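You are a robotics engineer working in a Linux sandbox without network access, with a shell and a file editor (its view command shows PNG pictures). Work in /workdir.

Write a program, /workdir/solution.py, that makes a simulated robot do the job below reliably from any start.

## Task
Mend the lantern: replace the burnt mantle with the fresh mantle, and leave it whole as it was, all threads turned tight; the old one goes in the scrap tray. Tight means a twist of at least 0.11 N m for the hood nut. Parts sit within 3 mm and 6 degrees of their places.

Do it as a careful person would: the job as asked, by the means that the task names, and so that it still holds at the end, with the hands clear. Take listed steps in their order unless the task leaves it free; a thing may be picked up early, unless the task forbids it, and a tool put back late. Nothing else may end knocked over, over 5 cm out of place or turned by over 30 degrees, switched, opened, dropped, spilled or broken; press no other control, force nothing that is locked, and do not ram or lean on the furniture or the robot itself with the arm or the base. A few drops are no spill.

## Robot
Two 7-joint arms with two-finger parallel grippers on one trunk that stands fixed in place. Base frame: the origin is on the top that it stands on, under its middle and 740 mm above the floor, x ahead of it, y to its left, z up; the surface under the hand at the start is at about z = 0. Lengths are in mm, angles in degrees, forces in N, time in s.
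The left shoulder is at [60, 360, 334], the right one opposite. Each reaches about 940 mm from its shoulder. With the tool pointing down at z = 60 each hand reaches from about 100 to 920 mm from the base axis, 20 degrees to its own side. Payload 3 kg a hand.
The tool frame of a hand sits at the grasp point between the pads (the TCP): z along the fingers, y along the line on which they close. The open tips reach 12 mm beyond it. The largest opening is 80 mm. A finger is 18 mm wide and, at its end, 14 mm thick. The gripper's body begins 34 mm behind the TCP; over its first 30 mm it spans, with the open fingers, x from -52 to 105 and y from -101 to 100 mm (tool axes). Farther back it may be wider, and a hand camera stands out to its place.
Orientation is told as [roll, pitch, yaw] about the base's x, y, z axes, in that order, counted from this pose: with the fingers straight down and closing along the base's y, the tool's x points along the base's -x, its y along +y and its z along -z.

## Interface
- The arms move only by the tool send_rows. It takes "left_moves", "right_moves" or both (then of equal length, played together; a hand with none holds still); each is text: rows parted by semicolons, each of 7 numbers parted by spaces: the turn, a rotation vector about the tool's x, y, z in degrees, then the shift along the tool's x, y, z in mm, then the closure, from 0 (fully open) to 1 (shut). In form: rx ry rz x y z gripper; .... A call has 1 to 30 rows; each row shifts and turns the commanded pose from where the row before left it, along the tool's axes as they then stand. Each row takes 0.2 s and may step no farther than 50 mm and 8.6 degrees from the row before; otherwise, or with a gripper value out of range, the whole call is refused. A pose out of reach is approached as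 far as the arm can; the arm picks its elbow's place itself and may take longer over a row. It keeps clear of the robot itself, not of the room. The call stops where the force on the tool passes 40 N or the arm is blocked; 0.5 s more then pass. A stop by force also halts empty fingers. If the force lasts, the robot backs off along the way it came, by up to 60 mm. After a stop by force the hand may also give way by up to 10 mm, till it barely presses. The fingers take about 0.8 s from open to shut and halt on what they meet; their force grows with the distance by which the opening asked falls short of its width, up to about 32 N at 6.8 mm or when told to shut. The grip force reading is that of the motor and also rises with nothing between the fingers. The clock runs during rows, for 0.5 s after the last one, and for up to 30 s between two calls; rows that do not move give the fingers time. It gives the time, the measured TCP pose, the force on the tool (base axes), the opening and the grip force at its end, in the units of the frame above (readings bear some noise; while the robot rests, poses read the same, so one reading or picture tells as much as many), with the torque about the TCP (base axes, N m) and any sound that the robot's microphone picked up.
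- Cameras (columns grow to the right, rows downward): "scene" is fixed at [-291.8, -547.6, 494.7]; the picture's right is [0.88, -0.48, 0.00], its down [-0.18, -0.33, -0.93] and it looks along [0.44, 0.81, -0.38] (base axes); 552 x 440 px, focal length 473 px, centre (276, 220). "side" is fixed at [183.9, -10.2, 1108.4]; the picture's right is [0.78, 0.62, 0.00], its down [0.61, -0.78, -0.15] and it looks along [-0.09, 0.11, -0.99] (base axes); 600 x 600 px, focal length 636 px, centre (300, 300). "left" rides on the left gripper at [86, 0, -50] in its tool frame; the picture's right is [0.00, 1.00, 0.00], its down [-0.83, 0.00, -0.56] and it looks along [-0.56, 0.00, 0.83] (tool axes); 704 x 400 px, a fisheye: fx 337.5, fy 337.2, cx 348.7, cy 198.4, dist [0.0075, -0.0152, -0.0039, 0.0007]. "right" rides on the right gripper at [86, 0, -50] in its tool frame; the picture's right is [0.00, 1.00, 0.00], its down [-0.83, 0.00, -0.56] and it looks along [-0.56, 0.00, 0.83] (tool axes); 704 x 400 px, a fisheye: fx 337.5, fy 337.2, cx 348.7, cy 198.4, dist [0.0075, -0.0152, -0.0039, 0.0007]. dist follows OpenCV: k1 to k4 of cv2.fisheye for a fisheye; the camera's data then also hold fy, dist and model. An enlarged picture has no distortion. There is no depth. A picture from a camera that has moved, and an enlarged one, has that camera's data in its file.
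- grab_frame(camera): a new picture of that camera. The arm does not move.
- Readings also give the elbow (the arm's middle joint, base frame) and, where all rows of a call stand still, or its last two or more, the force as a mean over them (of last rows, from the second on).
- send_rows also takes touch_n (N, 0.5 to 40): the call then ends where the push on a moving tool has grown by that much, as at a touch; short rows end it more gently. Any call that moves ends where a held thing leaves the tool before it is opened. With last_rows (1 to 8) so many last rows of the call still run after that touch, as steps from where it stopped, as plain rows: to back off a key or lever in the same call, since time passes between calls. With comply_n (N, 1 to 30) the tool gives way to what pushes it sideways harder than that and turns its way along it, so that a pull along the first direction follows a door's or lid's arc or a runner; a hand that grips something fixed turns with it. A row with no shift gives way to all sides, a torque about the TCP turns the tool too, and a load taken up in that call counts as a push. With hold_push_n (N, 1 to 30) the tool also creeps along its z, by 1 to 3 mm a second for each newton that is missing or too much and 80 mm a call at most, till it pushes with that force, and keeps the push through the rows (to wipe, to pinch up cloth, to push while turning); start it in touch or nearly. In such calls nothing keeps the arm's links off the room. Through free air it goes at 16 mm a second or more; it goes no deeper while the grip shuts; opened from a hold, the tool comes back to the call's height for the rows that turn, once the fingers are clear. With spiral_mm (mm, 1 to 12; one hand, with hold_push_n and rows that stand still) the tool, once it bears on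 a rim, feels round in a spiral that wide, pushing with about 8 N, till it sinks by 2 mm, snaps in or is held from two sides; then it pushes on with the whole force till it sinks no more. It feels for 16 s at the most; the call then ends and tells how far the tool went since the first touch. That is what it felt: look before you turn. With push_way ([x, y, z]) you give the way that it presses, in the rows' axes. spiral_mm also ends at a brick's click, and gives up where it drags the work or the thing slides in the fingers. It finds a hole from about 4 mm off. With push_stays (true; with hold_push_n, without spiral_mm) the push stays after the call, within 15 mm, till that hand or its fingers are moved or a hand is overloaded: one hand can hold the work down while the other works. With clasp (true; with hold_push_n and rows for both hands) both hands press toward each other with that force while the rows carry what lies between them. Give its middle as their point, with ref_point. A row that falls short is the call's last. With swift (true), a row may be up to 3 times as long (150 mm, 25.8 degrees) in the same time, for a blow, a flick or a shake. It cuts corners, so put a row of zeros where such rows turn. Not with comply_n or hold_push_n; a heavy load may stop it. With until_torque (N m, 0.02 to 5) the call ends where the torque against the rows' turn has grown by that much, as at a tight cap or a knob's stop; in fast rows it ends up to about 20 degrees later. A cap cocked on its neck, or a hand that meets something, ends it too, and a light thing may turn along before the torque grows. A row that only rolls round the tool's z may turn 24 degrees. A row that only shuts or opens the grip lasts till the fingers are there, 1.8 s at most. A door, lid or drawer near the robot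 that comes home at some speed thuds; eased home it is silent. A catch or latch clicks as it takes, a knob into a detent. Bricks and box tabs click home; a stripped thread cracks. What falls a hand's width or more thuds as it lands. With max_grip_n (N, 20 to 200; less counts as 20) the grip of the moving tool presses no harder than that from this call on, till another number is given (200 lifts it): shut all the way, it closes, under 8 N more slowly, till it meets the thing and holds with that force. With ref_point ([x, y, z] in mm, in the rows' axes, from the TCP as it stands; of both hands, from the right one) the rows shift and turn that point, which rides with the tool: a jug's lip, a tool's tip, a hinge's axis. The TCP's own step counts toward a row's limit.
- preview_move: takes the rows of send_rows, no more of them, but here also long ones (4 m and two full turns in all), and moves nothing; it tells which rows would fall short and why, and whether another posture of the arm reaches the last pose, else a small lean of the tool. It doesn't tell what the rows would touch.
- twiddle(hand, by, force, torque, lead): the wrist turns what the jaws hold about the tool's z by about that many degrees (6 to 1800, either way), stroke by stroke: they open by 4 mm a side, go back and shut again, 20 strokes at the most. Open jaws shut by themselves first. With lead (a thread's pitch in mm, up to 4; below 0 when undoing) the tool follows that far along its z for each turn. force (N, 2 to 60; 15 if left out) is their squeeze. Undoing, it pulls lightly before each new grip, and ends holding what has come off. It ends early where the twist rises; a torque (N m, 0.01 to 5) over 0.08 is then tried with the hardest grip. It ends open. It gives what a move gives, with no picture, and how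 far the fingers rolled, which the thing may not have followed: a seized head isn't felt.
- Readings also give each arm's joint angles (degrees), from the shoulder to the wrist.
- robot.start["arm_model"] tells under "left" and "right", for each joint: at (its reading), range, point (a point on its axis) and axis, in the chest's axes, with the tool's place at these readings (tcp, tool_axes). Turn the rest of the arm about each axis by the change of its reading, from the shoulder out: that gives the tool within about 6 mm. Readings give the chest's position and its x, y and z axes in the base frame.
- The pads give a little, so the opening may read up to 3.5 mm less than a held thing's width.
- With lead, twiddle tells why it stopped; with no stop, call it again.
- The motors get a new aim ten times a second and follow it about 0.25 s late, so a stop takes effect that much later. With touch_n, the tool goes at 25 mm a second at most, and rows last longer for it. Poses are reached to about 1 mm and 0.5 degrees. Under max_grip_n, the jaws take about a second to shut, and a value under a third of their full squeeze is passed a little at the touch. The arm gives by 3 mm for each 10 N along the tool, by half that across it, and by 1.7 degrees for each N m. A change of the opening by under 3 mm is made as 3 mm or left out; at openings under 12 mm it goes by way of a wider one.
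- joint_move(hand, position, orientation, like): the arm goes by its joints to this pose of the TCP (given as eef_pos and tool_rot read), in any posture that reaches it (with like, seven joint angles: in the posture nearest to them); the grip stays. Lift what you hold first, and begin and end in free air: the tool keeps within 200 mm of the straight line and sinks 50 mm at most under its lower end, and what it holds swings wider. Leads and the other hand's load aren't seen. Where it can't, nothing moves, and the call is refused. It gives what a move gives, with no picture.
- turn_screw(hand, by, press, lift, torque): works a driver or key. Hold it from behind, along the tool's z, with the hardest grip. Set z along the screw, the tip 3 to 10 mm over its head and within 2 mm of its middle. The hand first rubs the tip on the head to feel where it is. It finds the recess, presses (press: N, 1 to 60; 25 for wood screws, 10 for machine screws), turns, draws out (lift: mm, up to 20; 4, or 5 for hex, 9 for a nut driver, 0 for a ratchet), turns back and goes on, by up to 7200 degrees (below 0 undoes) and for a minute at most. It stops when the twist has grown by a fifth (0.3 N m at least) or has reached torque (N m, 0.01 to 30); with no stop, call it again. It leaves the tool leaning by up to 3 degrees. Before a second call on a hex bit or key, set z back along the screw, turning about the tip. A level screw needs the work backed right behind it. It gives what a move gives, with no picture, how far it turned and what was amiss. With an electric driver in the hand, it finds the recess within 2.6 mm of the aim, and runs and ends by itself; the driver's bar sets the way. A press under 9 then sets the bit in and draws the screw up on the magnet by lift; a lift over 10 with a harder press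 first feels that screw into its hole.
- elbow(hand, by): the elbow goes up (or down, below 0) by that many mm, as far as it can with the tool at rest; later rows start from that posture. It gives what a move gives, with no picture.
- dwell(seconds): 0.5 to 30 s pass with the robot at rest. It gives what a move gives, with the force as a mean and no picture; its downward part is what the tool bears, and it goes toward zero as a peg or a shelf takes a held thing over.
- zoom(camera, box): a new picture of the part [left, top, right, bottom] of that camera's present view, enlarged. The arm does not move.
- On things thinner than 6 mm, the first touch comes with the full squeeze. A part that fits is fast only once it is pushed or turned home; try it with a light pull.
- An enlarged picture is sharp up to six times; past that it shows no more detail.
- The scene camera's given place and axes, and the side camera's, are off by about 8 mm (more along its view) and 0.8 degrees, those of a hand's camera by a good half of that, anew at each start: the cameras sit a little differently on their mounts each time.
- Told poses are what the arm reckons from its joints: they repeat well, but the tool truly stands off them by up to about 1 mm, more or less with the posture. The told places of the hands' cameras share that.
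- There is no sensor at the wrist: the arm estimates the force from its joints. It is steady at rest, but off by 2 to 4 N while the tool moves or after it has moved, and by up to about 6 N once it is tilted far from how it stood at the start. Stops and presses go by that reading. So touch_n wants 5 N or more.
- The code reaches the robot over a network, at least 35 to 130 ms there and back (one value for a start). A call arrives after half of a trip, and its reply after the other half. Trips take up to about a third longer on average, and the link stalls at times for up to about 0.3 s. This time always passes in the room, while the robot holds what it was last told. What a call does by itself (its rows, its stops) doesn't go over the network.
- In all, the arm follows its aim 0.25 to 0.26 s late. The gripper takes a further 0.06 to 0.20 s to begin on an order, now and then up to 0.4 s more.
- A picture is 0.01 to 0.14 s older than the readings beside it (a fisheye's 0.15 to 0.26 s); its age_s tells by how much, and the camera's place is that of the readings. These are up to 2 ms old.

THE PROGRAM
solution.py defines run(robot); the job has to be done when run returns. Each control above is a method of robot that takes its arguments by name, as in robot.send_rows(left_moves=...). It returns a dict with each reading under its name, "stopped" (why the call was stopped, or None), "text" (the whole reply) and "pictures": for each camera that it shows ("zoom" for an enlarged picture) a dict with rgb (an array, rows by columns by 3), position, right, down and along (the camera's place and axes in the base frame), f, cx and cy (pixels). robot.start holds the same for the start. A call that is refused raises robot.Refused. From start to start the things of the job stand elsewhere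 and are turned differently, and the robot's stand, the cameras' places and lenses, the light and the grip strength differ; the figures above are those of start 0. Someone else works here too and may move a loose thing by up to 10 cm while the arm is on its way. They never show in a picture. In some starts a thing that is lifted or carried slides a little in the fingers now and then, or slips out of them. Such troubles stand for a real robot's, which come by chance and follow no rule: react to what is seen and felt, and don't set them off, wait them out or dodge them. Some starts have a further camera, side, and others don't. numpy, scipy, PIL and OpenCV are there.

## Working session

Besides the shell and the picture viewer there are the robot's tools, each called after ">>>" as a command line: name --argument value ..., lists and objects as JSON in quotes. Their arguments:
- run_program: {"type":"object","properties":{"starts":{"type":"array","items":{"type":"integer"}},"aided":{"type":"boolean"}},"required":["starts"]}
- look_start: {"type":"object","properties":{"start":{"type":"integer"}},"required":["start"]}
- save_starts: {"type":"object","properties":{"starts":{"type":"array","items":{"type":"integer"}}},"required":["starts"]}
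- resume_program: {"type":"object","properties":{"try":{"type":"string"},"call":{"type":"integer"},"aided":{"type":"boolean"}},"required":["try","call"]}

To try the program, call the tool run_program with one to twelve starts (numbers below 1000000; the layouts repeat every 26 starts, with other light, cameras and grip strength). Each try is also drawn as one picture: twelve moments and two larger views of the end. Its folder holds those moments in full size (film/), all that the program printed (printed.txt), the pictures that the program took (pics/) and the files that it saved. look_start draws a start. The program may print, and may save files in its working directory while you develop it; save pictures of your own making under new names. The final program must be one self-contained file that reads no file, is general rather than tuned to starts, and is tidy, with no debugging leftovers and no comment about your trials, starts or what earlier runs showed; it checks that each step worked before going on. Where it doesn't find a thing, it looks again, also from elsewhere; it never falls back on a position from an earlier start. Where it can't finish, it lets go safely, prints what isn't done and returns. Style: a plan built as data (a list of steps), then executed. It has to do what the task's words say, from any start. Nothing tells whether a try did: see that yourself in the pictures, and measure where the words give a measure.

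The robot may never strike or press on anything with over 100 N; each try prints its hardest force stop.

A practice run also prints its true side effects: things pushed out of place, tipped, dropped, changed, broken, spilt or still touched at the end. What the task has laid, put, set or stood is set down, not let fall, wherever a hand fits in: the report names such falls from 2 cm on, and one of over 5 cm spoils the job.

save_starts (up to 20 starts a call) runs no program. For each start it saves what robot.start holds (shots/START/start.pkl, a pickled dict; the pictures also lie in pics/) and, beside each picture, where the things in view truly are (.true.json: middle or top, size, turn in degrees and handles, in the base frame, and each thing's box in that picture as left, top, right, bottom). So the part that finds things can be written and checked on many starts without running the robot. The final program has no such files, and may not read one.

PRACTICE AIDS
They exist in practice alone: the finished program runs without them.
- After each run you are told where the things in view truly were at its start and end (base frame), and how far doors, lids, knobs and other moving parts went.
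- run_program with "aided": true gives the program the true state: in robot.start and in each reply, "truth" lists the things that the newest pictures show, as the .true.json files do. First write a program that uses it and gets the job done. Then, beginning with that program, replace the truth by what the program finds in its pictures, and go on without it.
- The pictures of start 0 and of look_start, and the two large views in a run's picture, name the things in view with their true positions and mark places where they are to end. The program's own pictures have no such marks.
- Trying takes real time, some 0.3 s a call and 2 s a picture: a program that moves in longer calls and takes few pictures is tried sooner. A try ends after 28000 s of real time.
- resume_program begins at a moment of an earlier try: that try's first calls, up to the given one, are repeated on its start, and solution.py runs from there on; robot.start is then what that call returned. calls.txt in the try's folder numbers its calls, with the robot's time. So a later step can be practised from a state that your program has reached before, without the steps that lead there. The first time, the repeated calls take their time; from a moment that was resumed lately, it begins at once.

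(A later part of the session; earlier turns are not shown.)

```bash
cd /workdir && cat src/a_*.py src/b_*.py
```

```text
"""Mend the lantern: swap the burnt mantle for the fresh one and rebuild the lantern.

PLAN, at the end of the file, lists the steps. Everything is found with the hand cameras, by
matching the outlines of the known shapes. Arm and grasp are chosen by simulating the moves
against what was seen. Lengths are in mm and angles in degrees, in the base frame.
"""
from contextlib import suppress
from dataclasses import dataclass, replace
from functools import cached_property
from itertools import combinations, product

import cv2
import numpy as np
from scipy import ndimage, optimize
from scipy.sparse.csgraph import dijkstra
from scipy.spatial.transform import Rotation


class Setback(Exception):
    """A step did not work out; it may be tried again after a new look."""


class NoWay(Setback):
    """No safe move was found."""


# ---------------------------------------------------------------------------- geometry

UP = np.array([0.0, 0.0, 1.0])
FINGERS_DOWN = np.diag([-1.0, 1.0, -1.0])


def norm(v):
    return np.linalg.norm(v, axis=-1)


def unit(v):
    return v / np.maximum(norm(v), 1e-9)[..., None]


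def turn(vector):
    """Rotation matrices of rotation vectors."""
    return Rotation.from_rotvec(vector, degrees=True).as_matrix()


def turn_vector(matrix):
    return Rotation.from_matrix(matrix).as_rotvec(degrees=True)


def apply(matrix, vector):
    return np.einsum("...ij,...j->...i", matrix, vector)


def inverse(matrix):
    return np.swapaxes(matrix, -1, -2)


def compass(heading):
    """Level unit vectors that point along these headings."""
    angle = np.radians(heading)
    return np.stack([np.cos(angle), np.sin(angle), 0 * angle], -1)


def heading_of(vector):
    return np.degrees(np.arctan2(vector[..., 1], vector[..., 0]))


def tool_frame(heading, tilt):
    """Tool axes with the camera's side facing `heading` and the fingers leaning that way by `tilt`."""
    about_z = turn(np.multiply.outer(np.asarray(heading) - 180.0, UP))
    return about_z @ turn(np.multiply.outer(tilt, [0.0, 1.0, 0.0])) @ FINGERS_DOWN


def facing(frame):
    """The heading of tool axes."""
    return heading_of(frame[..., 1]) + 90


def grid(*axes):
    """All combinations of the values, one to a row."""
    return np.array(list(product(*axes)), float).reshape(-1, len(axes))


@dataclass
class Pose:
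    """A place with axes (the columns of `frame`), or many of them in arrays."""
    place: np.ndarray
    frame: np.ndarray

    def __matmul__(self, inner):
        return Pose(self.place + apply(self.frame, inner.place), self.frame @ inner.frame)

    def __getitem__(self, index):
        return Pose(self.place[index], self.frame[index])

    def undone(self):
        return Pose(-apply(inverse(self.frame), self.place), inverse(self.frame))

    def shifted(self, by):
        return Pose(self.place + by, self.frame)

    def local(self, points):
        return (points - self.place) @ self.frame

    def carry(self, points):
        """Where points, given in these axes, are in the base frame."""
        return self.place[..., None, :] + points @ inverse(self.frame)

    def towards(self, other, share):
        spin = turn(turn_vector(other.frame @ inverse(self.frame)) * share)
        return Pose(self.place + (other.place - self.place) * share, spin @ self.frame)

    @property
    def axis(self):
        return self.frame[..., 2]


def upright(place, heading=0.0):
    return Pose(np.array(place, float), turn(heading * UP))


def in_a_row(poses):
    return Pose(np.array([pose.place for pose in poses]), np.array([pose.frame for pose in poses]))


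def spread(places, attitudes):
    """Each of the attitudes at each of the places."""
    place, attitude = grid(range(len(places)), range(len(attitudes.place))).astype(int).T
    return attitudes[attitude].shifted(places[place])


def turned_round(attitude, step, whole=360):
    """An attitude at headings all round."""
    return in_a_row([upright((0, 0, 0), heading) @ attitude for heading in range(0, whole, step)])


def angle_between(one, other):
    return norm(turn_vector(other.frame @ inverse(one.frame)))


def steps_between(start, end, stride, swing):
    """Poses from `start` on to `end`, no farther apart than `stride` and `swing`."""
    needed = np.maximum(norm(end.place - start.place) / stride, angle_between(start, end) / swing)
    count = int(np.ceil(np.max(needed, initial=1)))
    return [start.towards(end, (step + 1) / count) for step in range(count)]


AS_IT_IS = upright((0, 0, 0))


# ---------------------------------------------------------------------------- the arms

MIDDLE = np.array([280.0, 0, 0])    # both hands have room here; the arms stand tall and face it to look
OUTWARD = -np.eye(7)[0]             # the change of posture that turns an arm away from the other
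HAND_BOXES = np.array([((-19, 19), (-101, 101), (-60, -34)),    # x, y and z spans in the tool frame
                       ((-31, 31), (-100, 100), (-140, -58)),
                       ((-54, -31), (-30, 30), (-75, -39)),
                       ((28, 80), (-22, 22), (-95, -66)),
                       ((72, 110), (-22, 22), (-78, -44))])
FINGER_BOXES = [((-9, 9), (0, 14), (-6, 12)), ((-10, 10), (0, 24), (-34, -16))]


def box_points(boxes, spacing):
    """Points on the faces of boxes."""
    found = []
    for spans in boxes:
        points = grid(*[np.linspace(a, b, int(np.ceil((b - a) / spacing)) + 1) for a, b in spans])
        found.append(points[np.isclose(points[:, :, None], spans).any((1, 2))])
    return np.concatenate(found)


BODY_POINTS = box_points(HAND_BOXES, 21)
IN_PALM = (np.abs(BODY_POINTS) < [20, 45, 57]).all(1)
HAND_POINTS = BODY_POINTS[~IN_PALM]
FINGER_POINTS = box_points(FINGER_BOXES, 10)


def jaw_points(openings):
    """Points on the fingers and on the palm between them: what has to come close to things."""
    one = FINGER_POINTS + np.multiply.outer(openings, [[0, 0.5, 0]])
    return np.concatenate([one, one * [1, -1, 1], np.tile(BODY_POINTS[IN_PALM], (len(one), 1, 1))], 1)


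class Arm:
    """Kinematics of one arm for many postures at once, with its links as balls."""

    def __init__(self, start, name):
        model, chest = start["arm_model"][name], np.array(start["chest position"])
        self.name = name
        self.zero = np.array(model["at"], float)
        self.low, self.high = np.array(model["range"], float).T
        self.points = np.array(model["point"]) + chest
        self.axes = unit(np.array(model["axis"], float))
        self.tcp = np.array(model["tcp"]) + chest
        self.frame = Rotation.from_matrix(np.array(model["tool_axes"]).T).as_matrix()
        self.base = self.points[0] * [1, 1, 0]
        self.tall = np.array([heading_of(MIDDLE - self.base) * self.axes[0, 2], -12, 0, 48, 0, 150, 0])
        self.rest = self.tall
        _, shoulder, upper, elbow, wrist, _, flange = self.points
        a = self.axes
        forearm, inward = unit(a[4] * np.dot(a[4], wrist - elbow)), a[5] * a[0, 2]
        balls = [(1, shoulder + s * a[1], 62) for s in (-70, 0, 70)]
        balls += [(1, shoulder + s * a[1] - 70 * UP, 56) for s in (-28, 28)]
        balls += [(2, shoulder + s * (upper - shoulder), 62) for s in (0.35, 0.6, 0.85)]
        balls += [(3, elbow + s * a[3], 60) for s in (-50, 50)]
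        balls += [(4, wrist - s * forearm, 60) for s in (330, 270, 210)]
        balls += [(4, wrist - s * forearm + 70 * inward, 42) for s in (160, 110, 60)]
        balls += [(4, wrist + s * inward, 54) for s in (0, 70)]
        balls += [(5, flange - s * self.frame[:, 2], 52) for s in (50, 95, 135)]
        self.ball_link, self.ball_centre, self.ball_size = (np.array(column) for column in zip(*balls))

    def links(self, postures):
        """How each link is turned and shifted from where the model has it."""
        spin, shift = np.eye(3), np.zeros(3)
        spins, shifts = [], []
        for point, axis, angle in zip(self.points, self.axes, (postures - self.zero).T):
            step = turn(np.outer(angle, axis))
            shift = shift + apply(spin, point - step @ point)
            spin = spin @ step
            spins.append(spin)
            shifts.append(shift)
        return np.stack(spins, 1), np.stack(shifts, 1)

    def tool(self, postures):
        spins, shifts = self.links(postures)
        return Pose(spins[:, 6] @ self.tcp + shifts[:, 6], spins[:, 6] @ self.frame)

    def balls(self, postures):
        spins, shifts = self.links(postures)
        return apply(spins[:, self.ball_link], self.ball_centre) + shifts[:, self.ball_link]

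    def follow(self, postures, tools, rounds=5):
        """Least joint motion to the tool poses; gives the postures and which of them got there."""
        for _ in range(rounds):
            spins, shifts = self.links(postures)
            tcp = spins[:, 6] @ self.tcp + shifts[:, 6]
            miss = np.c_[(tools.place - tcp) / 300,
                         np.radians(turn_vector(tools.frame @ inverse(spins[:, 6] @ self.frame)))]
            axes = apply(spins, self.axes)
            arms = tcp[:, None] - apply(spins, self.points) - shifts
            jacobian = np.concatenate([np.cross(axes, arms) / 300, axes], 2)
            step = apply(jacobian, np.linalg.solve(inverse(jacobian) @ jacobian + 1e-3 * np.eye(6), miss[..., None])[..., 0])
            step /= np.maximum(1, np.abs(step).max(1) / 0.4)[:, None]
            postures = np.clip(postures + np.degrees(step), self.low, self.high)
        return postures, norm(miss) < 0.004

    def reach(self, tools):
        """Several postures for each tool pose; gives them and the pose that each belongs to."""
        seeds = grid(range(len(tools.place)), (-50, -20, 0, 20, 50), (-130, 40))
        index = seeds[:, 0].astype(int)
        postures = np.tile([0.0, -10, 0, 125, 0, 60, 0], (len(seeds), 1))
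        postures[:, 0] = heading_of(tools.place[index] - self.base) * self.axes[0, 2] - seeds[:, 1]
        postures[:, 2], postures[:, 6] = seeds[:, 1], seeds[:, 2]
        postures, there = self.follow(postures, tools[index], 24)
        return postures[there], index[there]

    def slack(self, postures):
        """Degrees left to the nearest joint limit; a stretched elbow counts as a limit."""
        to_limit = np.minimum(postures - self.low, self.high - postures).min(1)
        return np.minimum(to_limit, postures[:, 3] - 38)

    def own_gap(self, postures):
        """The least room between the arm's shoulder end and its forearm or hand."""
        balls, inner, outer = self.balls(postures), self.ball_link < 3, self.ball_link > 3
        apart = norm(balls[:, inner, None] - balls[:, None, outer][:, :, 2:]) - self.ball_size[outer][2:]
        local = self.tool(postures).undone().carry(balls[:, inner])[:, :, None]
        to_hand = norm(local - np.clip(local, HAND_BOXES[..., 0], HAND_BOXES[..., 1]))
        return (np.minimum(apart.min(2), to_hand.min(2)) - self.ball_size[inner]).min(1)
```

```bash
cd /workdir && cat src/c_*.py src/d_*.py
```

```text
# ---------------------------------------------------------------------------- shapes and pictures

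class Lathe:
    """A solid of revolution about z: closed (radius, height) sections, and the circles that show on it."""

    def __init__(self, sections, circles, clear=False):
        self.sections = [np.array(section, float) for section in sections]
        self.circles = np.array(circles, float)
        corners = np.concatenate(self.sections + [self.circles])
        self.radius, self.height = corners.max(0)
        self.solid = np.zeros((int(self.height * 4) + 3, int(self.radius * 4) + 3), np.uint8)
        for section in () if clear else self.sections:
            cv2.fillPoly(self.solid, [np.round(section * 4 + [0, 1]).astype(np.int32)], 1)
        self.solid = cv2.erode(self.solid, np.ones((3, 3)))

    def topped(self, other, height):
        lift = [0, height]
        return Lathe(self.sections + [section + lift for section in other.sections if other.solid.any()],
                     np.r_[self.circles, other.circles + lift])

    def outline(self, eye):
        """Points and directions of the edges that are seen from `eye`."""
        points, directions = [], []
        for radius, height in self.circles:
            angles = np.linspace(0, 360, int(16 + 1.5 * radius), endpoint=False)
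            points.append(radius * compass(angles) + height * UP)
            directions.append(compass(angles + 90))
        for section in self.sections:
            for a, b in zip(section, np.roll(section, -1, 0)):
                (outward, upward), count = unit(b - a), int(norm(b - a) / 3)
                across = upward * np.hypot(*eye[:2])
                grazing = upward * a[0] + outward * (eye[2] - a[1])
                if count and min(a[0], b[0]) > 0 and abs(grazing) < abs(across):
                    for side in (-1, 1):
                        radial = compass(heading_of(eye) + side * np.degrees(np.arccos(grazing / across)))
                        along = a + np.outer((np.arange(count) + 0.5) / count, b - a)
                        points.append(along @ [radial, UP])
                        directions.append(np.tile(outward * radial + upward * UP, (count, 1)))
        points, directions = np.concatenate(points), np.concatenate(directions)
        rays = points[:, None] + unit(eye - points)[:, None] * np.arange(1, 1.2 * self.height + self.radius, 1.5)[:, None]
        cells = [rays[..., 2] * 4 + 1, norm(rays[..., :2]) * 4]
        seen = ~ndimage.map_coordinates(self.solid, cells, order=0).any(1)
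        return points[seen], directions[seen]


class Panel:
    """A thing that is known by one rectangle on it, given by two opposite corners."""

    def __init__(self, first, last):
        self.corners = np.array([first, (first[0], last[1], first[2]), last, (last[0], first[1], last[2])], float)
        self.radius, self.height = norm(self.corners[:, :2]).max(), last[2]

    def outline(self, eye):
        sides = np.roll(self.corners, -1, 0) - self.corners
        points = self.corners[:, None] + np.linspace(0.05, 0.95, 20)[:, None] * sides[:, None]
        return points.reshape(-1, 3), np.repeat(unit(sides), 20, 0)


def told_pose(picture):
    axes = np.array([picture["right"], picture["down"], picture["along"]], float).T
    return Pose(np.array(picture["position"], float), Rotation.from_matrix(axes).as_matrix())


class View:
    """A picture, with the pose of its camera."""

    def __init__(self, picture, camera):
        self.picture, self.camera = picture, camera
        self.rgb = np.asarray(picture["rgb"], np.float32)
        self.size = np.array(self.rgb.shape[1::-1])
        self.edge_maps = {}

    def project(self, points):
        picture, local = self.picture, self.camera.local(points)
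        off_axis = np.maximum(norm(local[..., :2]), 1e-9)
        if picture.get("model") == "fisheye":
            angle = np.arctan2(off_axis, local[..., 2])
            reach = angle * np.polyval([*picture["dist"][::-1], 1], np.minimum(angle, 1.4) ** 2)
        else:
            reach = off_axis / np.maximum(local[..., 2], 1)
        focal = np.array([picture["f"], picture.get("fy", picture["f"])])
        return local[..., :2] * (reach / off_axis)[..., None] * focal + [picture["cx"], picture["cy"]]

    def pixels_per_mm(self, point):
        return norm(np.diff(self.project(point + np.outer([0, 1], self.camera.frame[:, 0])), axis=0))[0]

    def shows(self, pixels):
        return ((pixels > 1) & (pixels < self.size - 2)).all(-1)

    def edges(self, blur):
        """Edge strength, evened out for contrast, along twice the gradient's angle."""
        blur = round(max(blur, 1.0), 1)
        if blur not in self.edge_maps:
            smooth = cv2.GaussianBlur(self.rgb, (0, 0), blur)
            dx, dy = (cv2.Sobel(smooth, cv2.CV_32F, *order) * (blur / 8) for order in ((1, 0), (0, 1)))
            xx, yy, xy = (dx * dx).sum(2), (dy * dy).sum(2), (dx * dy).sum(2)
            energy = xx + yy
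            level = 0.5 * energy + 1.5 * cv2.GaussianBlur(energy, (0, 0), 2 * blur) + 2 * np.median(energy) + 0.5
            self.edge_maps[blur] = np.dstack([(xx - yy) / level, 2 * xy / level])
        return self.edge_maps[blur]

    def agreement(self, outline, poses, blur):
        """How well the picture's edges bear out an outline at each pose, from about 0 to 1."""
        points, directions = outline
        pixels = self.project(poses.carry(points))
        along = unit(self.project(poses.carry(points + 0.1 * directions)) - pixels)
        edges = sample(self.edges(blur * self.pixels_per_mm(poses.place.mean(0))), pixels)
        fit = edges[..., 0] * (along[..., 1] ** 2 - along[..., 0] ** 2) - edges[..., 1] * 2 * along.prod(-1)
        shown = self.shows(pixels)
        return (fit * shown).sum(1) / np.maximum(shown.sum(1), 0.7 * len(points))

    @cached_property
    def table(self):
        """Which pixels show the bare table: big smooth regions above the fingers, as grey as its middle."""
        light = np.log(cv2.GaussianBlur(self.rgb, (0, 0), 1.5) + 8)
        tint = light - light.mean(2, keepdims=True)
        slope = np.hypot(*(cv2.Sobel(light, cv2.CV_32F, *order) / 8 for order in ((1, 0), (0, 1)))).max(2)
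        plain = (slope < 0.016) & (norm(tint) < 0.2)
        plain[int(0.68 * len(plain)):] = False
        plain, grey = ndimage.binary_opening(plain, np.ones((5, 5))), light.mean(2)
        middle = self.project(MIDDLE + grid(range(-200, 101, 10), range(-200, 201, 10), [0]))
        grey -= np.median(sample(grey, middle)[sample(plain.astype(np.float32), middle) > 0.9])
        labels, count = ndimage.label(plain)
        shades, areas = ndimage.median(grey, labels, range(count + 1)), np.bincount(labels.ravel())
        return ndimage.binary_dilation(plain & ((np.abs(np.add(shades, 0.2)) < 0.4) & (areas > 500))[labels], iterations=3)

    def shows_bare(self, points):
        pixels = self.project(points)
        return self.shows(pixels) & (sample(self.table.astype(np.float32), pixels) > 0.5)

    @cached_property
    def colours(self):
        """Redness, blueness and brightness of each pixel against the table's grey, as logarithms."""
        light = np.log(cv2.GaussianBlur(self.rgb, (0, 0), 1.0) + 8)
        red, green, blue = np.moveaxis(light - np.median(light[self.table], 0), 2, 0)
        return np.dstack([red - green, blue - green, (red + green + blue) / 3])

    def coloured(self, spans):
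        """Which pixels have a colour within these spans."""
        low, high = np.array(spans).T
        return ((self.colours > low) & (self.colours < high)).all(2).astype(np.float32)


def sample(image, pixels):
    """The image's values at an array of pixels of any shape."""
    flat = pixels.reshape(-1, 2).astype(np.float32)
    rows = np.resize(flat, (len(flat) // 1000 + 1, 1000, 2))
    values = cv2.remap(image, rows, None, cv2.INTER_LINEAR).reshape(-1, *image.shape[2:])
    return values[:len(flat)].reshape(pixels.shape[:-1] + image.shape[2:])


def slide(view, shape, pose, reach, step):
    """The best of the level shifts of a pose, with its score."""
    span = np.arange(-(reach // step), reach // step + 1) * step
    shifts = grid(span, span, [0])
    scores = view.agreement(shape.outline(pose.local(view.camera.place)), pose.shifted(shifts), 0.6 * step)
    return pose.shifted(shifts[np.argmax(scores)]), scores.max()


def refine(view, shape, pose, freedom, axes=np.eye(3), blurs=(1.0, 0.5, 0.25)):
    """The pose nearby that fits best, with its score.

    `freedom` tells how far it may well be off: along the three `axes`, then about them."""
    random, start = np.random.default_rng(0), pose
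    middle = Pose(start.place + start.axis * shape.height / 2, axes)

    def nudged(steps):
        return middle @ Pose(steps[..., :3], turn(steps[..., 3:])) @ middle.undone() @ start

    mean, spread = np.zeros(6), 0.5 * np.eye(6)
    for blur in blurs:
        outline = shape.outline(pose.local(view.camera.place))
        for _ in range(7):
            trials = random.multivariate_normal(mean, spread, 100)
            scores = view.agreement(outline, nudged(trials * freedom), blur) - 0.003 * (trials ** 2).sum(1)
            best = trials[np.argsort(-scores)[:14]]
            spread = 0.35 * spread + 0.65 * (best - mean).T @ (best - mean) / len(best)
            mean = best.mean(0)
        pose, spread = nudged(mean * freedom), 2.5 * spread
    return pose, view.agreement(outline, nudged(mean[None] * freedom), blurs[-1])[0]




# ---------------------------------------------------------------------------- the things

@dataclass(eq=False)
class Thing:
    name: str
    shape: object
    colour: tuple = None      # spans of its redness, blueness and brightness against the table
    clarity: float = 0.45     # the score that its outline usually gets in a picture
    seat: float = 0.0         # height of a part's foot on the lantern
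    thread: float = 0.0       # how far above its seat a part begins to screw on
    grip: float = 0.0         # height above its foot at which it is held
    width: float = 0.0        # its width there
    tilts: tuple = (0,)       # leans of the hand that keep it clear of the lantern's rod
    two_ended: bool = False

    @property
    def rims(self):
        """Points round its foot and round its top."""
        rim = self.shape.radius * compass(np.arange(0, 360, 30))
        return np.r_[rim, rim + self.shape.height * UP]

    @property
    def reversed(self):
        return Pose(self.shape.height * UP, turn([180, 0, 0]))

    @property
    def lying(self):
        return Pose(np.array([self.shape.height / 2, 0, self.shape.radius]), turn([0, -90, 0]))

    @property
    def attitudes(self):
        """The ways it may rest on a level surface."""
        if self is LEAFLET:
            return turned_round(AS_IT_IS, 5)
        if self in (TRAY, BLOCK):
            return turned_round(AS_IT_IS, 6, 180)
        if self is LANTERN:
            return in_a_row([AS_IT_IS])
        if self.two_ended:
            return in_a_row([AS_IT_IS, *turned_round(self.lying, 15, 180)])
        return in_a_row([AS_IT_IS, self.reversed, *turned_round(self.lying, 15)])


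MANTLE_SHAPE = Lathe([[(4.75, 0), (8.5, 0), (8.5, 5.5), (10.8, 8), (12.2, 14), (12.2, 24), (10.8, 30), (8.5, 32.5),
                       (8.5, 38), (4.75, 38)]], [(4.75, 0), (7.8, 0), (7.8, 38), (4.75, 38)])
NUT = Thing("hood nut",
            Lathe([[(3.2, 0), (8, 0), (8, 4), (12.4, 4), (12.4, 13.2), (11.7, 14), (3.2, 14)]],
                  [(12.5, 4.3), (12.5, 13.2), (11.7, 14), (3.35, 14)]),
            ((0.0, 0.7), (-2.0, -0.35), (-1.3, 0.8)), 0.6, seat=209, thread=6, grip=12.5, width=24.5)
HOOD = Thing("hood",
             Lathe([[(3.5, 0), (32, 0), (32, 2.5), (17, 10), (17, 21.3), (16.3, 22), (3.5, 22)]],
                   [(32, 0), (32, 2.5), (17, 10), (16.3, 22), (3.5, 22)]),
             ((-1.0, -0.1), (-0.5, 0.1), (-1.6, 0.2)), 0.48, seat=187, grip=18.5, width=33.5)
GUARD = Thing("guard",
              Lathe([[(26.5, foot), (30, foot), (30, foot + 8.3), (29.3, foot + 9), (26.5, foot + 9)] for foot in (0, 49)],
                    [(26.5, 0), (30, 0), (29.3, 9), (26.5, 9), (30, 49), (30, 57), (29.3, 58), (26.5, 58)]),
              ((-0.15, 0.3), (-0.4, 0.2), (-1.6, 1.0)), 0.55, seat=129, grip=51, width=59.5, tilts=(40,))
GLOBE = Thing("globe",
              Lathe([[(20.5, 0), (24, 0), (24, 55), (20.5, 55)]],
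                    [(20.5, 0), (24, 0), (20.5, 55), (23.3, 55), (24, 54.3)], clear=True),
              ((-0.07, 0.07), (-0.08, 0.1), (-0.35, 0.35)), 0.42, seat=129, grip=46, width=47.5, tilts=(42,), two_ended=True)
BURNT = Thing("burnt mantle", MANTLE_SHAPE, ((-0.4, 0.5), (-0.6, 0.3), (-3, -0.45)),
              seat=140, grip=22, width=24, tilts=(40,), two_ended=True)
FRESH = Thing("fresh mantle", MANTLE_SHAPE, ((0.0, 0.25), (-0.4, -0.04), (-0.35, 1.2)),
              clarity=0.54, seat=140, grip=21, width=24, tilts=(40, 48, 66), two_ended=True)
LANTERN = Thing("lantern",
                Lathe([[(0, 8), (55, 8), (55, 65), (45, 85), (15, 100), (12, 124), (34.5, 124), (34.5, 134), (30.5, 134),
                        (30.5, 129), (19.7, 129), (19.7, 136), (8, 136), (8, 140), (4, 140), (4, 184), (3, 184), (3, 224),
                        (2, 225), (0, 225)]],
                      [(34.5, 134), (30.5, 134), (19.7, 136), (8, 140), (4, 184), (2, 225)]),
                clarity=0.36, grip=221.5, width=24.5)
TRAY = Thing("scrap tray", Panel((-55, -45, 30), (55, 45, 30)), ((0.4, 1.6), (-0.5, 0.3), (-1.6, 0.3)), 0.53)
BLOCK = Thing("mantle block", Panel((-30, -30, 12), (30, 30, 12)), ((0.1, 0.45), (-0.7, -0.15), (-0.7, 0.7)), 0.56)
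LEAFLET = Thing("leaflet", Panel((0, -210, 0), (150, 210, 265)), ((-0.06, 0.12), (-0.25, 0.03), (0.15, 1.0)), 0.7)
PARTS = [BURNT, GLOBE, GUARD, HOOD, NUT]
SMALL_THINGS = [FRESH, *PARTS]
TRAY_FLOOR = 4.0
ABOVE_ROD = 240.0             # a part's foot passes over the lantern at this height
```

```bash
cd /workdir && cat src/e_*.py src/f_*.py
```

```text
# ---------------------------------------------------------------------------- what is where

CELL = 5
MAP_AXES = np.arange(-250, 751, CELL), np.arange(-750, 751, CELL)
MAP_CELLS = np.stack(np.meshgrid(*MAP_AXES, [0.0], indexing="ij"), -1)[:, :, 0]
TWIGS = 160.0                 # twigs stand out from the hedge by up to this much
ROOMY = 60.0                  # gaps are not measured beyond this


def on_map(layer, points):
    cells = np.round((points[..., :2] - MAP_CELLS[0, 0, :2]) / CELL).astype(int)
    return layer[tuple(np.moveaxis(np.clip(cells, 0, np.array(layer.shape) - 1), -1, 0))]


def distances(cells):
    """How far each cell of the map is from the nearest of these."""
    return ndimage.distance_transform_edt(~cells) * CELL


def gap_from(aside, above):
    return np.hypot(np.maximum(aside, 0), np.maximum(above, 0)) + np.minimum(np.maximum(aside, above), 0)


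@dataclass
class Solid:
    """A post that stands on `pose`, drawn out by `half` along x and y and grown all round by `skin`."""
    pose: Pose
    radius: float = 0.0
    height: float = 0.0
    half: tuple = (0, 0)
    skin: float = 0.0

    def gaps(self, points):
        local = self.pose.local(points)
        aside = norm(np.maximum(np.abs(local[..., :2]) - self.half, 0)) - self.radius
        return gap_from(aside, np.abs(local[..., 2] - self.height / 2) - self.height / 2) - self.skin


class Uncharted:
    """Large patches not seen to be bare table; something as tall as the leaflet may stand there."""

    def __init__(self, patches):
        self.aside = distances(patches)

    def gaps(self, points):
        return gap_from(on_map(self.aside, points), points[..., 2] - 275)


def least_gap(solids, points, sizes=0.0):
    """For each set of points, or balls of these sizes, the least room to the table and the solids."""
    middle = points.mean(1)
    extent = (norm(points - middle[:, None]) + sizes).max(1)
    least = np.minimum(ROOMY, (points[..., 2] - sizes).min(1))
    for solid in solids:
        near = solid.gaps(middle) - extent < least
        if near.any():
            least[near] = np.minimum(least[near], (solid.gaps(points[near]) - sizes).min(1))
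    return least


def solids_of(thing, pose):
    if thing is LANTERN:
        return [Solid(pose, radius, height) for radius, height in ((99, 10), (56, 75), (50, 124), (35, 134), (4, 225))]
    if thing is TRAY:
        walls = [((x * 52, 0, 0), (0, 42)) for x in (-1, 1)] + [((0, y * 42, 0), (52, 0)) for y in (-1, 1)]
        return [Solid(pose @ upright(place), 3, 30, half) for place, half in walls]
    if thing is BLOCK:
        return [Solid(pose, 1, 12, (29, 29)), Solid(pose, 5, 27)]
    if thing is LEAFLET:
        return [Solid(pose @ Pose(np.array([74.0, 0, -42]), turn([0, 29.5, 0])), 0, 305, (85, 210), skin=6)]
    if thing is HOOD:
        return [Solid(pose, 32, 6), Solid(pose, 17, 22)]
    return [Solid(pose, thing.shape.radius, thing.shape.height)]


class World:
    """What has been seen: the poses of loose things, the parts on the lantern, and the bare table."""

    def __init__(self, arms):
        self.random = np.random.default_rng(0)
        self.poses = {}
        self.stack = {part: part.seat for part in PARTS}
        self.lost = set()         # things that are not, or may not be, where `poses` has them
        self.refuted = []         # (thing, place) where a close look showed no such thing
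        self.bare = np.zeros(MAP_CELLS.shape[:2], bool)
        self.uncharted = Uncharted(~self.bare)
        self.hedge = []
        self.pole = [Solid(AS_IT_IS, 54, 100), Solid(upright((-18, 0, 0)), 5, 128, (90, 27)),
                     Solid(Pose(100 * UP, turn([0, -7.5, 0])), 24, 850)]
        self.bases = [Solid(upright(arm.base + [-67, 0, 0]), 25, 20, (63, 68)) for arm in arms]
        self.bases += [Solid(upright(arm.base + [-back, 0, 0]), radius, height, (back, 0)) for arm in arms
                       for back, radius, height in ((42, 73, 45), (42, 68, 90), (25, 63, 140), (0, 58, 334))]

    def pose_of(self, thing):
        return self.poses[LANTERN].shifted(self.stack[thing] * UP) if thing in self.stack else self.poses[thing]

    def seat(self, part):
        return self.poses[LANTERN].shifted((part.seat + part.thread) * UP)

    def shape_of(self, thing):
        shape = thing.shape
        for part, height in self.stack.items() if thing is LANTERN else ():
            shape = shape.topped(part.shape, height)
        return shape

    def solids(self, without=()):
        known = list(self.poses) + list(self.stack if LANTERN in self.poses else ())
        return self.pole + self.bases + self.hedge + [solid for thing in known if thing not in without
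                                                      for solid in solids_of(thing, self.pose_of(thing))]

    def footprint_gaps(self, points, without=()):
        return np.min([solid.gaps(points + 5 * UP) for solid in self.solids(without)], 0)

    def in_sight(self, places, eye, thing):
        """At which of the places a thing would not be hidden from `eye` by the others."""
        feet = places + 20 * UP
        rays = feet[:, None] + (eye - feet)[:, None] * np.linspace(0, 0.6, 10)[:, None]
        solids = self.solids([thing, BLOCK, *(self.stack if thing is LANTERN else ())])
        return least_gap(solids + [self.uncharted] * (thing in SMALL_THINGS), rays) > 0

    def inside(self, thing, points):
        """Which points lie over the tray or the block."""
        if thing not in self.poses:
            return np.zeros(points.shape[:-1], bool)
        return (np.abs(self.poses[thing].local(points)) < thing.shape.corners[2])[..., :2].all(-1)

    def supported(self, places):
        """These places, at the height of what would carry a part there."""
        heights = TRAY_FLOOR * self.inside(TRAY, places) + BLOCK.shape.height * self.inside(BLOCK, places)
        return places * [1, 1, 0] + np.multiply.outer(heights, UP)

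    def chart(self, bare):
        self.bare = bare
        unexplained = ~bare & (self.footprint_gaps(MAP_CELLS) > 25)
        cores = distances(~unexplained) > 80
        self.uncharted = Uncharted(unexplained & (distances(cores) < 110))

    def place_hedge(self, views):
        """Finds the table's edge beyond which the pictures show dark foliage rather than lawn."""
        cells = grid(range(-1100, 1101, 10), range(-1100, 1101, 10), [0]).reshape(221, 221, 3)
        bare, foliage = np.zeros((2, 221, 221))
        for view in views:
            pixels = view.project(cells)
            redness, blueness, brightness = np.moveaxis(sample(cv2.blur(view.colours, (5, 5)), pixels), 2, 0)
            green = view.shows(pixels) & (blueness < -0.25) & (redness < 0.05)
            foliage += green * np.clip(-4 * (brightness + 0.65), -1, 1)
            bare += view.shows_bare(cells) - 1.0 * green
        labels, _ = ndimage.label(ndimage.binary_opening(bare > 0, iterations=2))
        table = cells[labels == np.argmax(np.bincount(labels.ravel(), bare.ravel() > 0))]
        headings = cv2.minAreaRect(table[:, :2].astype(np.float32))[2] + np.arange(0, 360, 90)
        edges = [(heading, (table @ compass(heading)).max()) for heading in headings]
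        support, heading, edge = max((foliage[cells @ compass(heading) > edge].sum(), heading, edge) for heading, edge in edges)
        middle = (edge - TWIGS + 1000) * compass(heading)
        self.hedge = [Solid(upright(middle, heading), 0, 3000, (1000, 3000))] if support > 300 else []

    def free_spots(self, part):
        """Places on the table with room for a part and for the fingers."""
        spots = MAP_CELLS[::6, ::6].reshape(-1, 3)
        room = np.minimum(self.footprint_gaps(spots, [part]) - 30, self.uncharted.gaps(spots) - 50)
        return spots[np.minimum(room, on_map(distances(~self.bare), spots)) > part.shape.radius + 20]


# ---------------------------------------------------------------------------- choosing the moves

STROKE = 120                  # the nut is turned in strokes of this angle
PAD_DEPTH = 4.0               # a part is held this far beyond the TCP
LOOK_BACK = 65.0              # the hand stands back by this much to look before it acts
ANY_TILT = (-20, -10, 0, 15, 30, 45, 66, 78, 90, 105, 120)
# Room wanted for: the hand's body, the jaws, the joints (degrees), the arm to itself, its links, the load.
ROOM_AT_WORK = np.array([6, 1.3, 5, 10, 12, 7])
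ROOM_IN_TRAVEL = np.array([25, 25, 3, 15, 30, 0])
SELF_GUARD = (25, 14)         # the robot keeps the hand's body and the jaws this much farther from its own arms


def on_lantern(pose):
    return pose.place[..., 2] > 100


def rolled(tool, angle):
    return Pose(tool.place, tool.frame @ turn(angle * UP))


@dataclass
class Route:
    """A way to carry a part, or many of them in arrays. `hold` is the tool's pose in the part's axes."""
    posture: np.ndarray
    source: Pose
    hold: Pose
    opening: np.ndarray
    goal: Pose
    lift: np.ndarray
    cost: np.ndarray

    def __getitem__(self, index):
        return Route(*(field[index] for field in vars(self).values()))

    def over(self, pose):
        rise = np.where(on_lantern(pose), ABOVE_ROD - pose.place[..., 2], self.lift)
        return (pose @ self.hold).shifted(np.multiply.outer(rise, UP))

    def before(self, pose):
        over = self.over(pose)
        return over.shifted(-LOOK_BACK * compass(facing(over.frame)))

    def back_from(self, pose):
        return pose @ self.hold @ upright(-LOOK_BACK * UP)

    def passing(self, rooms):
        """Those that leave room enough, the tighter ones at a higher cost."""
        strain = ROOM_AT_WORK[:rooms.shape[1]] / np.maximum(rooms, 0.1)
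        return replace(self, cost=self.cost + (strain ** 2).sum(1))[strain.max(1) < 1]

    def cheapest_first(self):
        return self[np.argsort(self.cost)]


class Planner:
    """Tries moves of one arm against the world, with the other arm as it stands in `other_posture`."""

    def __init__(self, world, arm, other, other_posture, part=None):
        self.arm, self.part, self.random = arm, part, world.random
        balls = zip(other.balls(other_posture[None])[0], other.ball_size)
        hand = other.tool(other_posture[None])[0] @ upright((28, 0, -140))
        other_arm = [Solid(hand, 0, 152, (82, 101))] + [Solid(upright(at), skin=size + 5) for at, size in balls]
        self.solids = world.solids([LANTERN, *world.stack] if part is LANTERN else [part]) + other_arm + [world.uncharted]
        self.robot = world.bases + other_arm

    def pick(self, routes, count):
        """So many of the routes, by lot, the cheap ones being the likelier."""
        return routes[np.argsort(routes.cost - 0.25 * self.random.gumbel(size=len(routes.cost)))[:count]]

    def hand_rooms(self, tools, openings):
        keys = np.c_[tools.place, 20 * tools.frame.reshape(-1, 9), openings].round()
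        _, first, back = np.unique(keys, axis=0, return_index=True, return_inverse=True)
        points = tools[first].carry(HAND_POINTS), tools[first].carry(jaw_points(openings[first]))
        return np.column_stack([np.minimum(least_gap(self.solids, some), least_gap(self.robot, some, margin))
                                for some, margin in zip(points, SELF_GUARD)])[back.ravel()]

    def rooms(self, postures, openings, loads=None):
        """The room that each posture leaves, as in ROOM_AT_WORK. `loads` are the carried part's poses."""
        arm, outer = self.arm, self.arm.ball_link > 2
        return np.c_[self.hand_rooms(arm.tool(postures), openings), arm.slack(postures), arm.own_gap(postures),
                     least_gap(self.solids, arm.balls(postures)[:, outer], arm.ball_size[outer]),
                     np.full(len(postures), ROOMY) if loads is None else least_gap(self.solids, loads.carry(self.part.rims))]

    def sift(self, routes, legs, loaded=()):
        """The routes that get through these tool poses in turn; the part counts on the `loaded` legs."""
        postures, least = routes.posture.copy(), np.full((len(routes.cost), 6), ROOMY)
        for leg, (start, end) in enumerate(zip([self.arm.tool(postures)] + legs, legs)):
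            for tools in steps_between(start, end, 40, 20):
                live = np.flatnonzero((least > ROOM_AT_WORK).all(1))
                postures[live], there = self.arm.follow(postures[live], tools[live], 4)
                loads = tools[live] @ routes.hold[live].undone() if leg in loaded else None
                least[live] = np.minimum(least[live], self.rooms(postures[live], routes.opening[live], loads) * there[:, None])
        return routes.passing(least)

    def postured(self, routes):
        """Routes with the postures in which the arm gets to where they begin."""
        routes = self.pick(routes.passing(self.hand_rooms(routes.source @ routes.hold, routes.opening)), 100)
        postures, index = self.arm.reach(routes.source @ routes.hold)
        routes = replace(routes[index], posture=postures, cost=routes.cost[index] + 0.05 * (postures[:, 2] / 60) ** 2)
        return self.pick(routes.passing(self.rooms(routes.posture, routes.opening)), 120)

    def stands(self, tools, costs=0.0):
        """Ways to stand at any of these tool poses with the hand open."""
        nothing = np.zeros(len(tools.place))
        holds = in_a_row([AS_IT_IS] * len(nothing))
        return self.postured(Route(nothing, tools, holds, nothing + 80, tools, nothing, nothing + costs)).cheapest_first()

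    def grasps(self, sources, tilts):
        """Ways to take the part at any of these poses, as routes that lead nowhere yet.

        Off the lantern the hand may also stand to one side, so that a finger draws the part in as it shuts."""
        part, styles = self.part, np.array([(16, 0, 0), (7, 0, 0.25), (99, -1, 0.8), (99, 1, 0.8)])
        styles = styles if tilts is ANY_TILT else styles[:2]
        which, style, headings, tilts = grid(range(len(sources.place)), range(len(styles)), range(0, 360, 10), tilts).T
        spare, side, cost = styles[style.astype(int)].T
        openings, frames = np.minimum(part.width + spare, 80), tool_frame(headings, tilts)
        aside = (side * (openings - part.width - 12) / 2)[:, None] * frames[..., 1]
        sources = sources[which.astype(int)] @ Pose(aside, np.eye(3))
        holds = Pose(part.grip * UP - PAD_DEPTH * frames[..., 2], frames)
        too_low = 2.5 - (sources @ holds).carry(FINGER_POINTS)[..., 2].min(1)
        holds = holds.shifted(-np.clip(too_low, 0, 3)[:, None] * holds.axis)
        tools, routes = sources @ holds, Route(cost, sources, holds, openings, sources, 0 * cost, cost)
        routes = self.postured(routes[(np.abs(tools.frame[:, 2, 1]) < 0.1) & (tools.axis[:, 2] < -0.3)])
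        return self.sift(routes, [routes.back_from(routes.source)])

    def twists(self, grasps):
        """The grasps that leave room for a stroke either way."""
        legs = [rolled(grasps.source @ grasps.hold, share * STROKE) for share in (-0.5, 0.5)]
        return self.sift(grasps, legs).cheapest_first()

    def carries(self, grasps, goals, goal_costs):
        """Routes from these grasps to any of the goals."""
        grasp, goal = grid(range(len(grasps.cost)), range(len(goal_costs))).astype(int).T
        routes = replace(grasps[grasp], goal=goals[goal])
        start, end = routes.source @ routes.hold, routes.goal @ routes.hold
        swing = angle_between(start, end)
        routes.cost += goal_costs[goal] + 0.6 * (swing / 120) ** 2
        routes = self.pick(routes[(end.axis[:, 2] < -0.3) & (swing < 160)], 20000)
        routes = self.pick(routes.passing(self.hand_rooms(routes.goal @ routes.hold, routes.opening)), 500)
        postures = routes.posture
        for tools in steps_between(routes.source @ routes.hold, routes.goal @ routes.hold, 150, 40):
            postures, there = self.arm.follow(postures, tools, 4)
        routes = self.pick(routes.passing(self.rooms(postures, routes.opening) * there[:, None]), 40)
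        route, lift = grid(range(len(routes.cost)), (70, 150, 245)).T
        routes = replace(routes[route.astype(int)], lift=lift)
        routes.cost += lift / 3000
        legs = [routes.over(routes.source), routes.before(routes.goal), routes.over(routes.goal),
                routes.goal @ routes.hold, routes.back_from(routes.goal)]
        return self.sift(routes, legs, loaded=(1, 2)).cheapest_first()

    def way(self, start, end):
        """Postures that lead from one to another in straight joint moves; none if there is no way."""
        stops = [start, end, self.arm.rest, start + 35 * OUTWARD, end + 35 * OUTWARD]
        stops += [np.r_[one[:joints], other[joints:]] for one, other in ((start, end), (end, start)) for joints in (1, 3)]
        for posture, (up, back) in product((start, end), ((70, 0), (200, 0), (0, 90), (130, 130))):
            tool = self.arm.tool(posture[None])
            stops.append(self.arm.follow(posture[None], tool.shifted(up * UP - back * tool.axis), 10)[0][0])
        ends, costs = np.array([start, end]), np.zeros((len(stops), len(stops)))
        cramped = np.maximum(0.4 * ROOM_IN_TRAVEL - self.rooms(ends, np.full(2, 70)), 0)
        for (i, one), (j, other) in combinations(enumerate(stops), 2):
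            count = int(np.abs(other - one).max() / 5) + 3
            postures = np.linspace(one, other, count + 2)[1:-1]
            near_ends = np.clip(2 - np.abs(postures[:, None] - ends)[..., :6].max(2) / 8, 0, 1)
            rooms = self.rooms(postures, np.full(count, 70)) + (near_ends[..., None] * cramped).max(1)
            strain = ROOM_IN_TRAVEL / np.maximum(rooms, 0.1)
            costs[i, j] = 3 + 0.1 * count + (strain ** 4).sum()
            if (i, j) == (0, 1) and strain.max() < 0.8:
                return [end]
        total, before = dijkstra(costs, directed=False, indices=1, return_predecessors=True)
        chain = [0]
        while chain[-1] != 1:
            chain.append(before[chain[-1]])
        return [stops[index] for index in chain[1:]] if total[0] < 2000 else []
```

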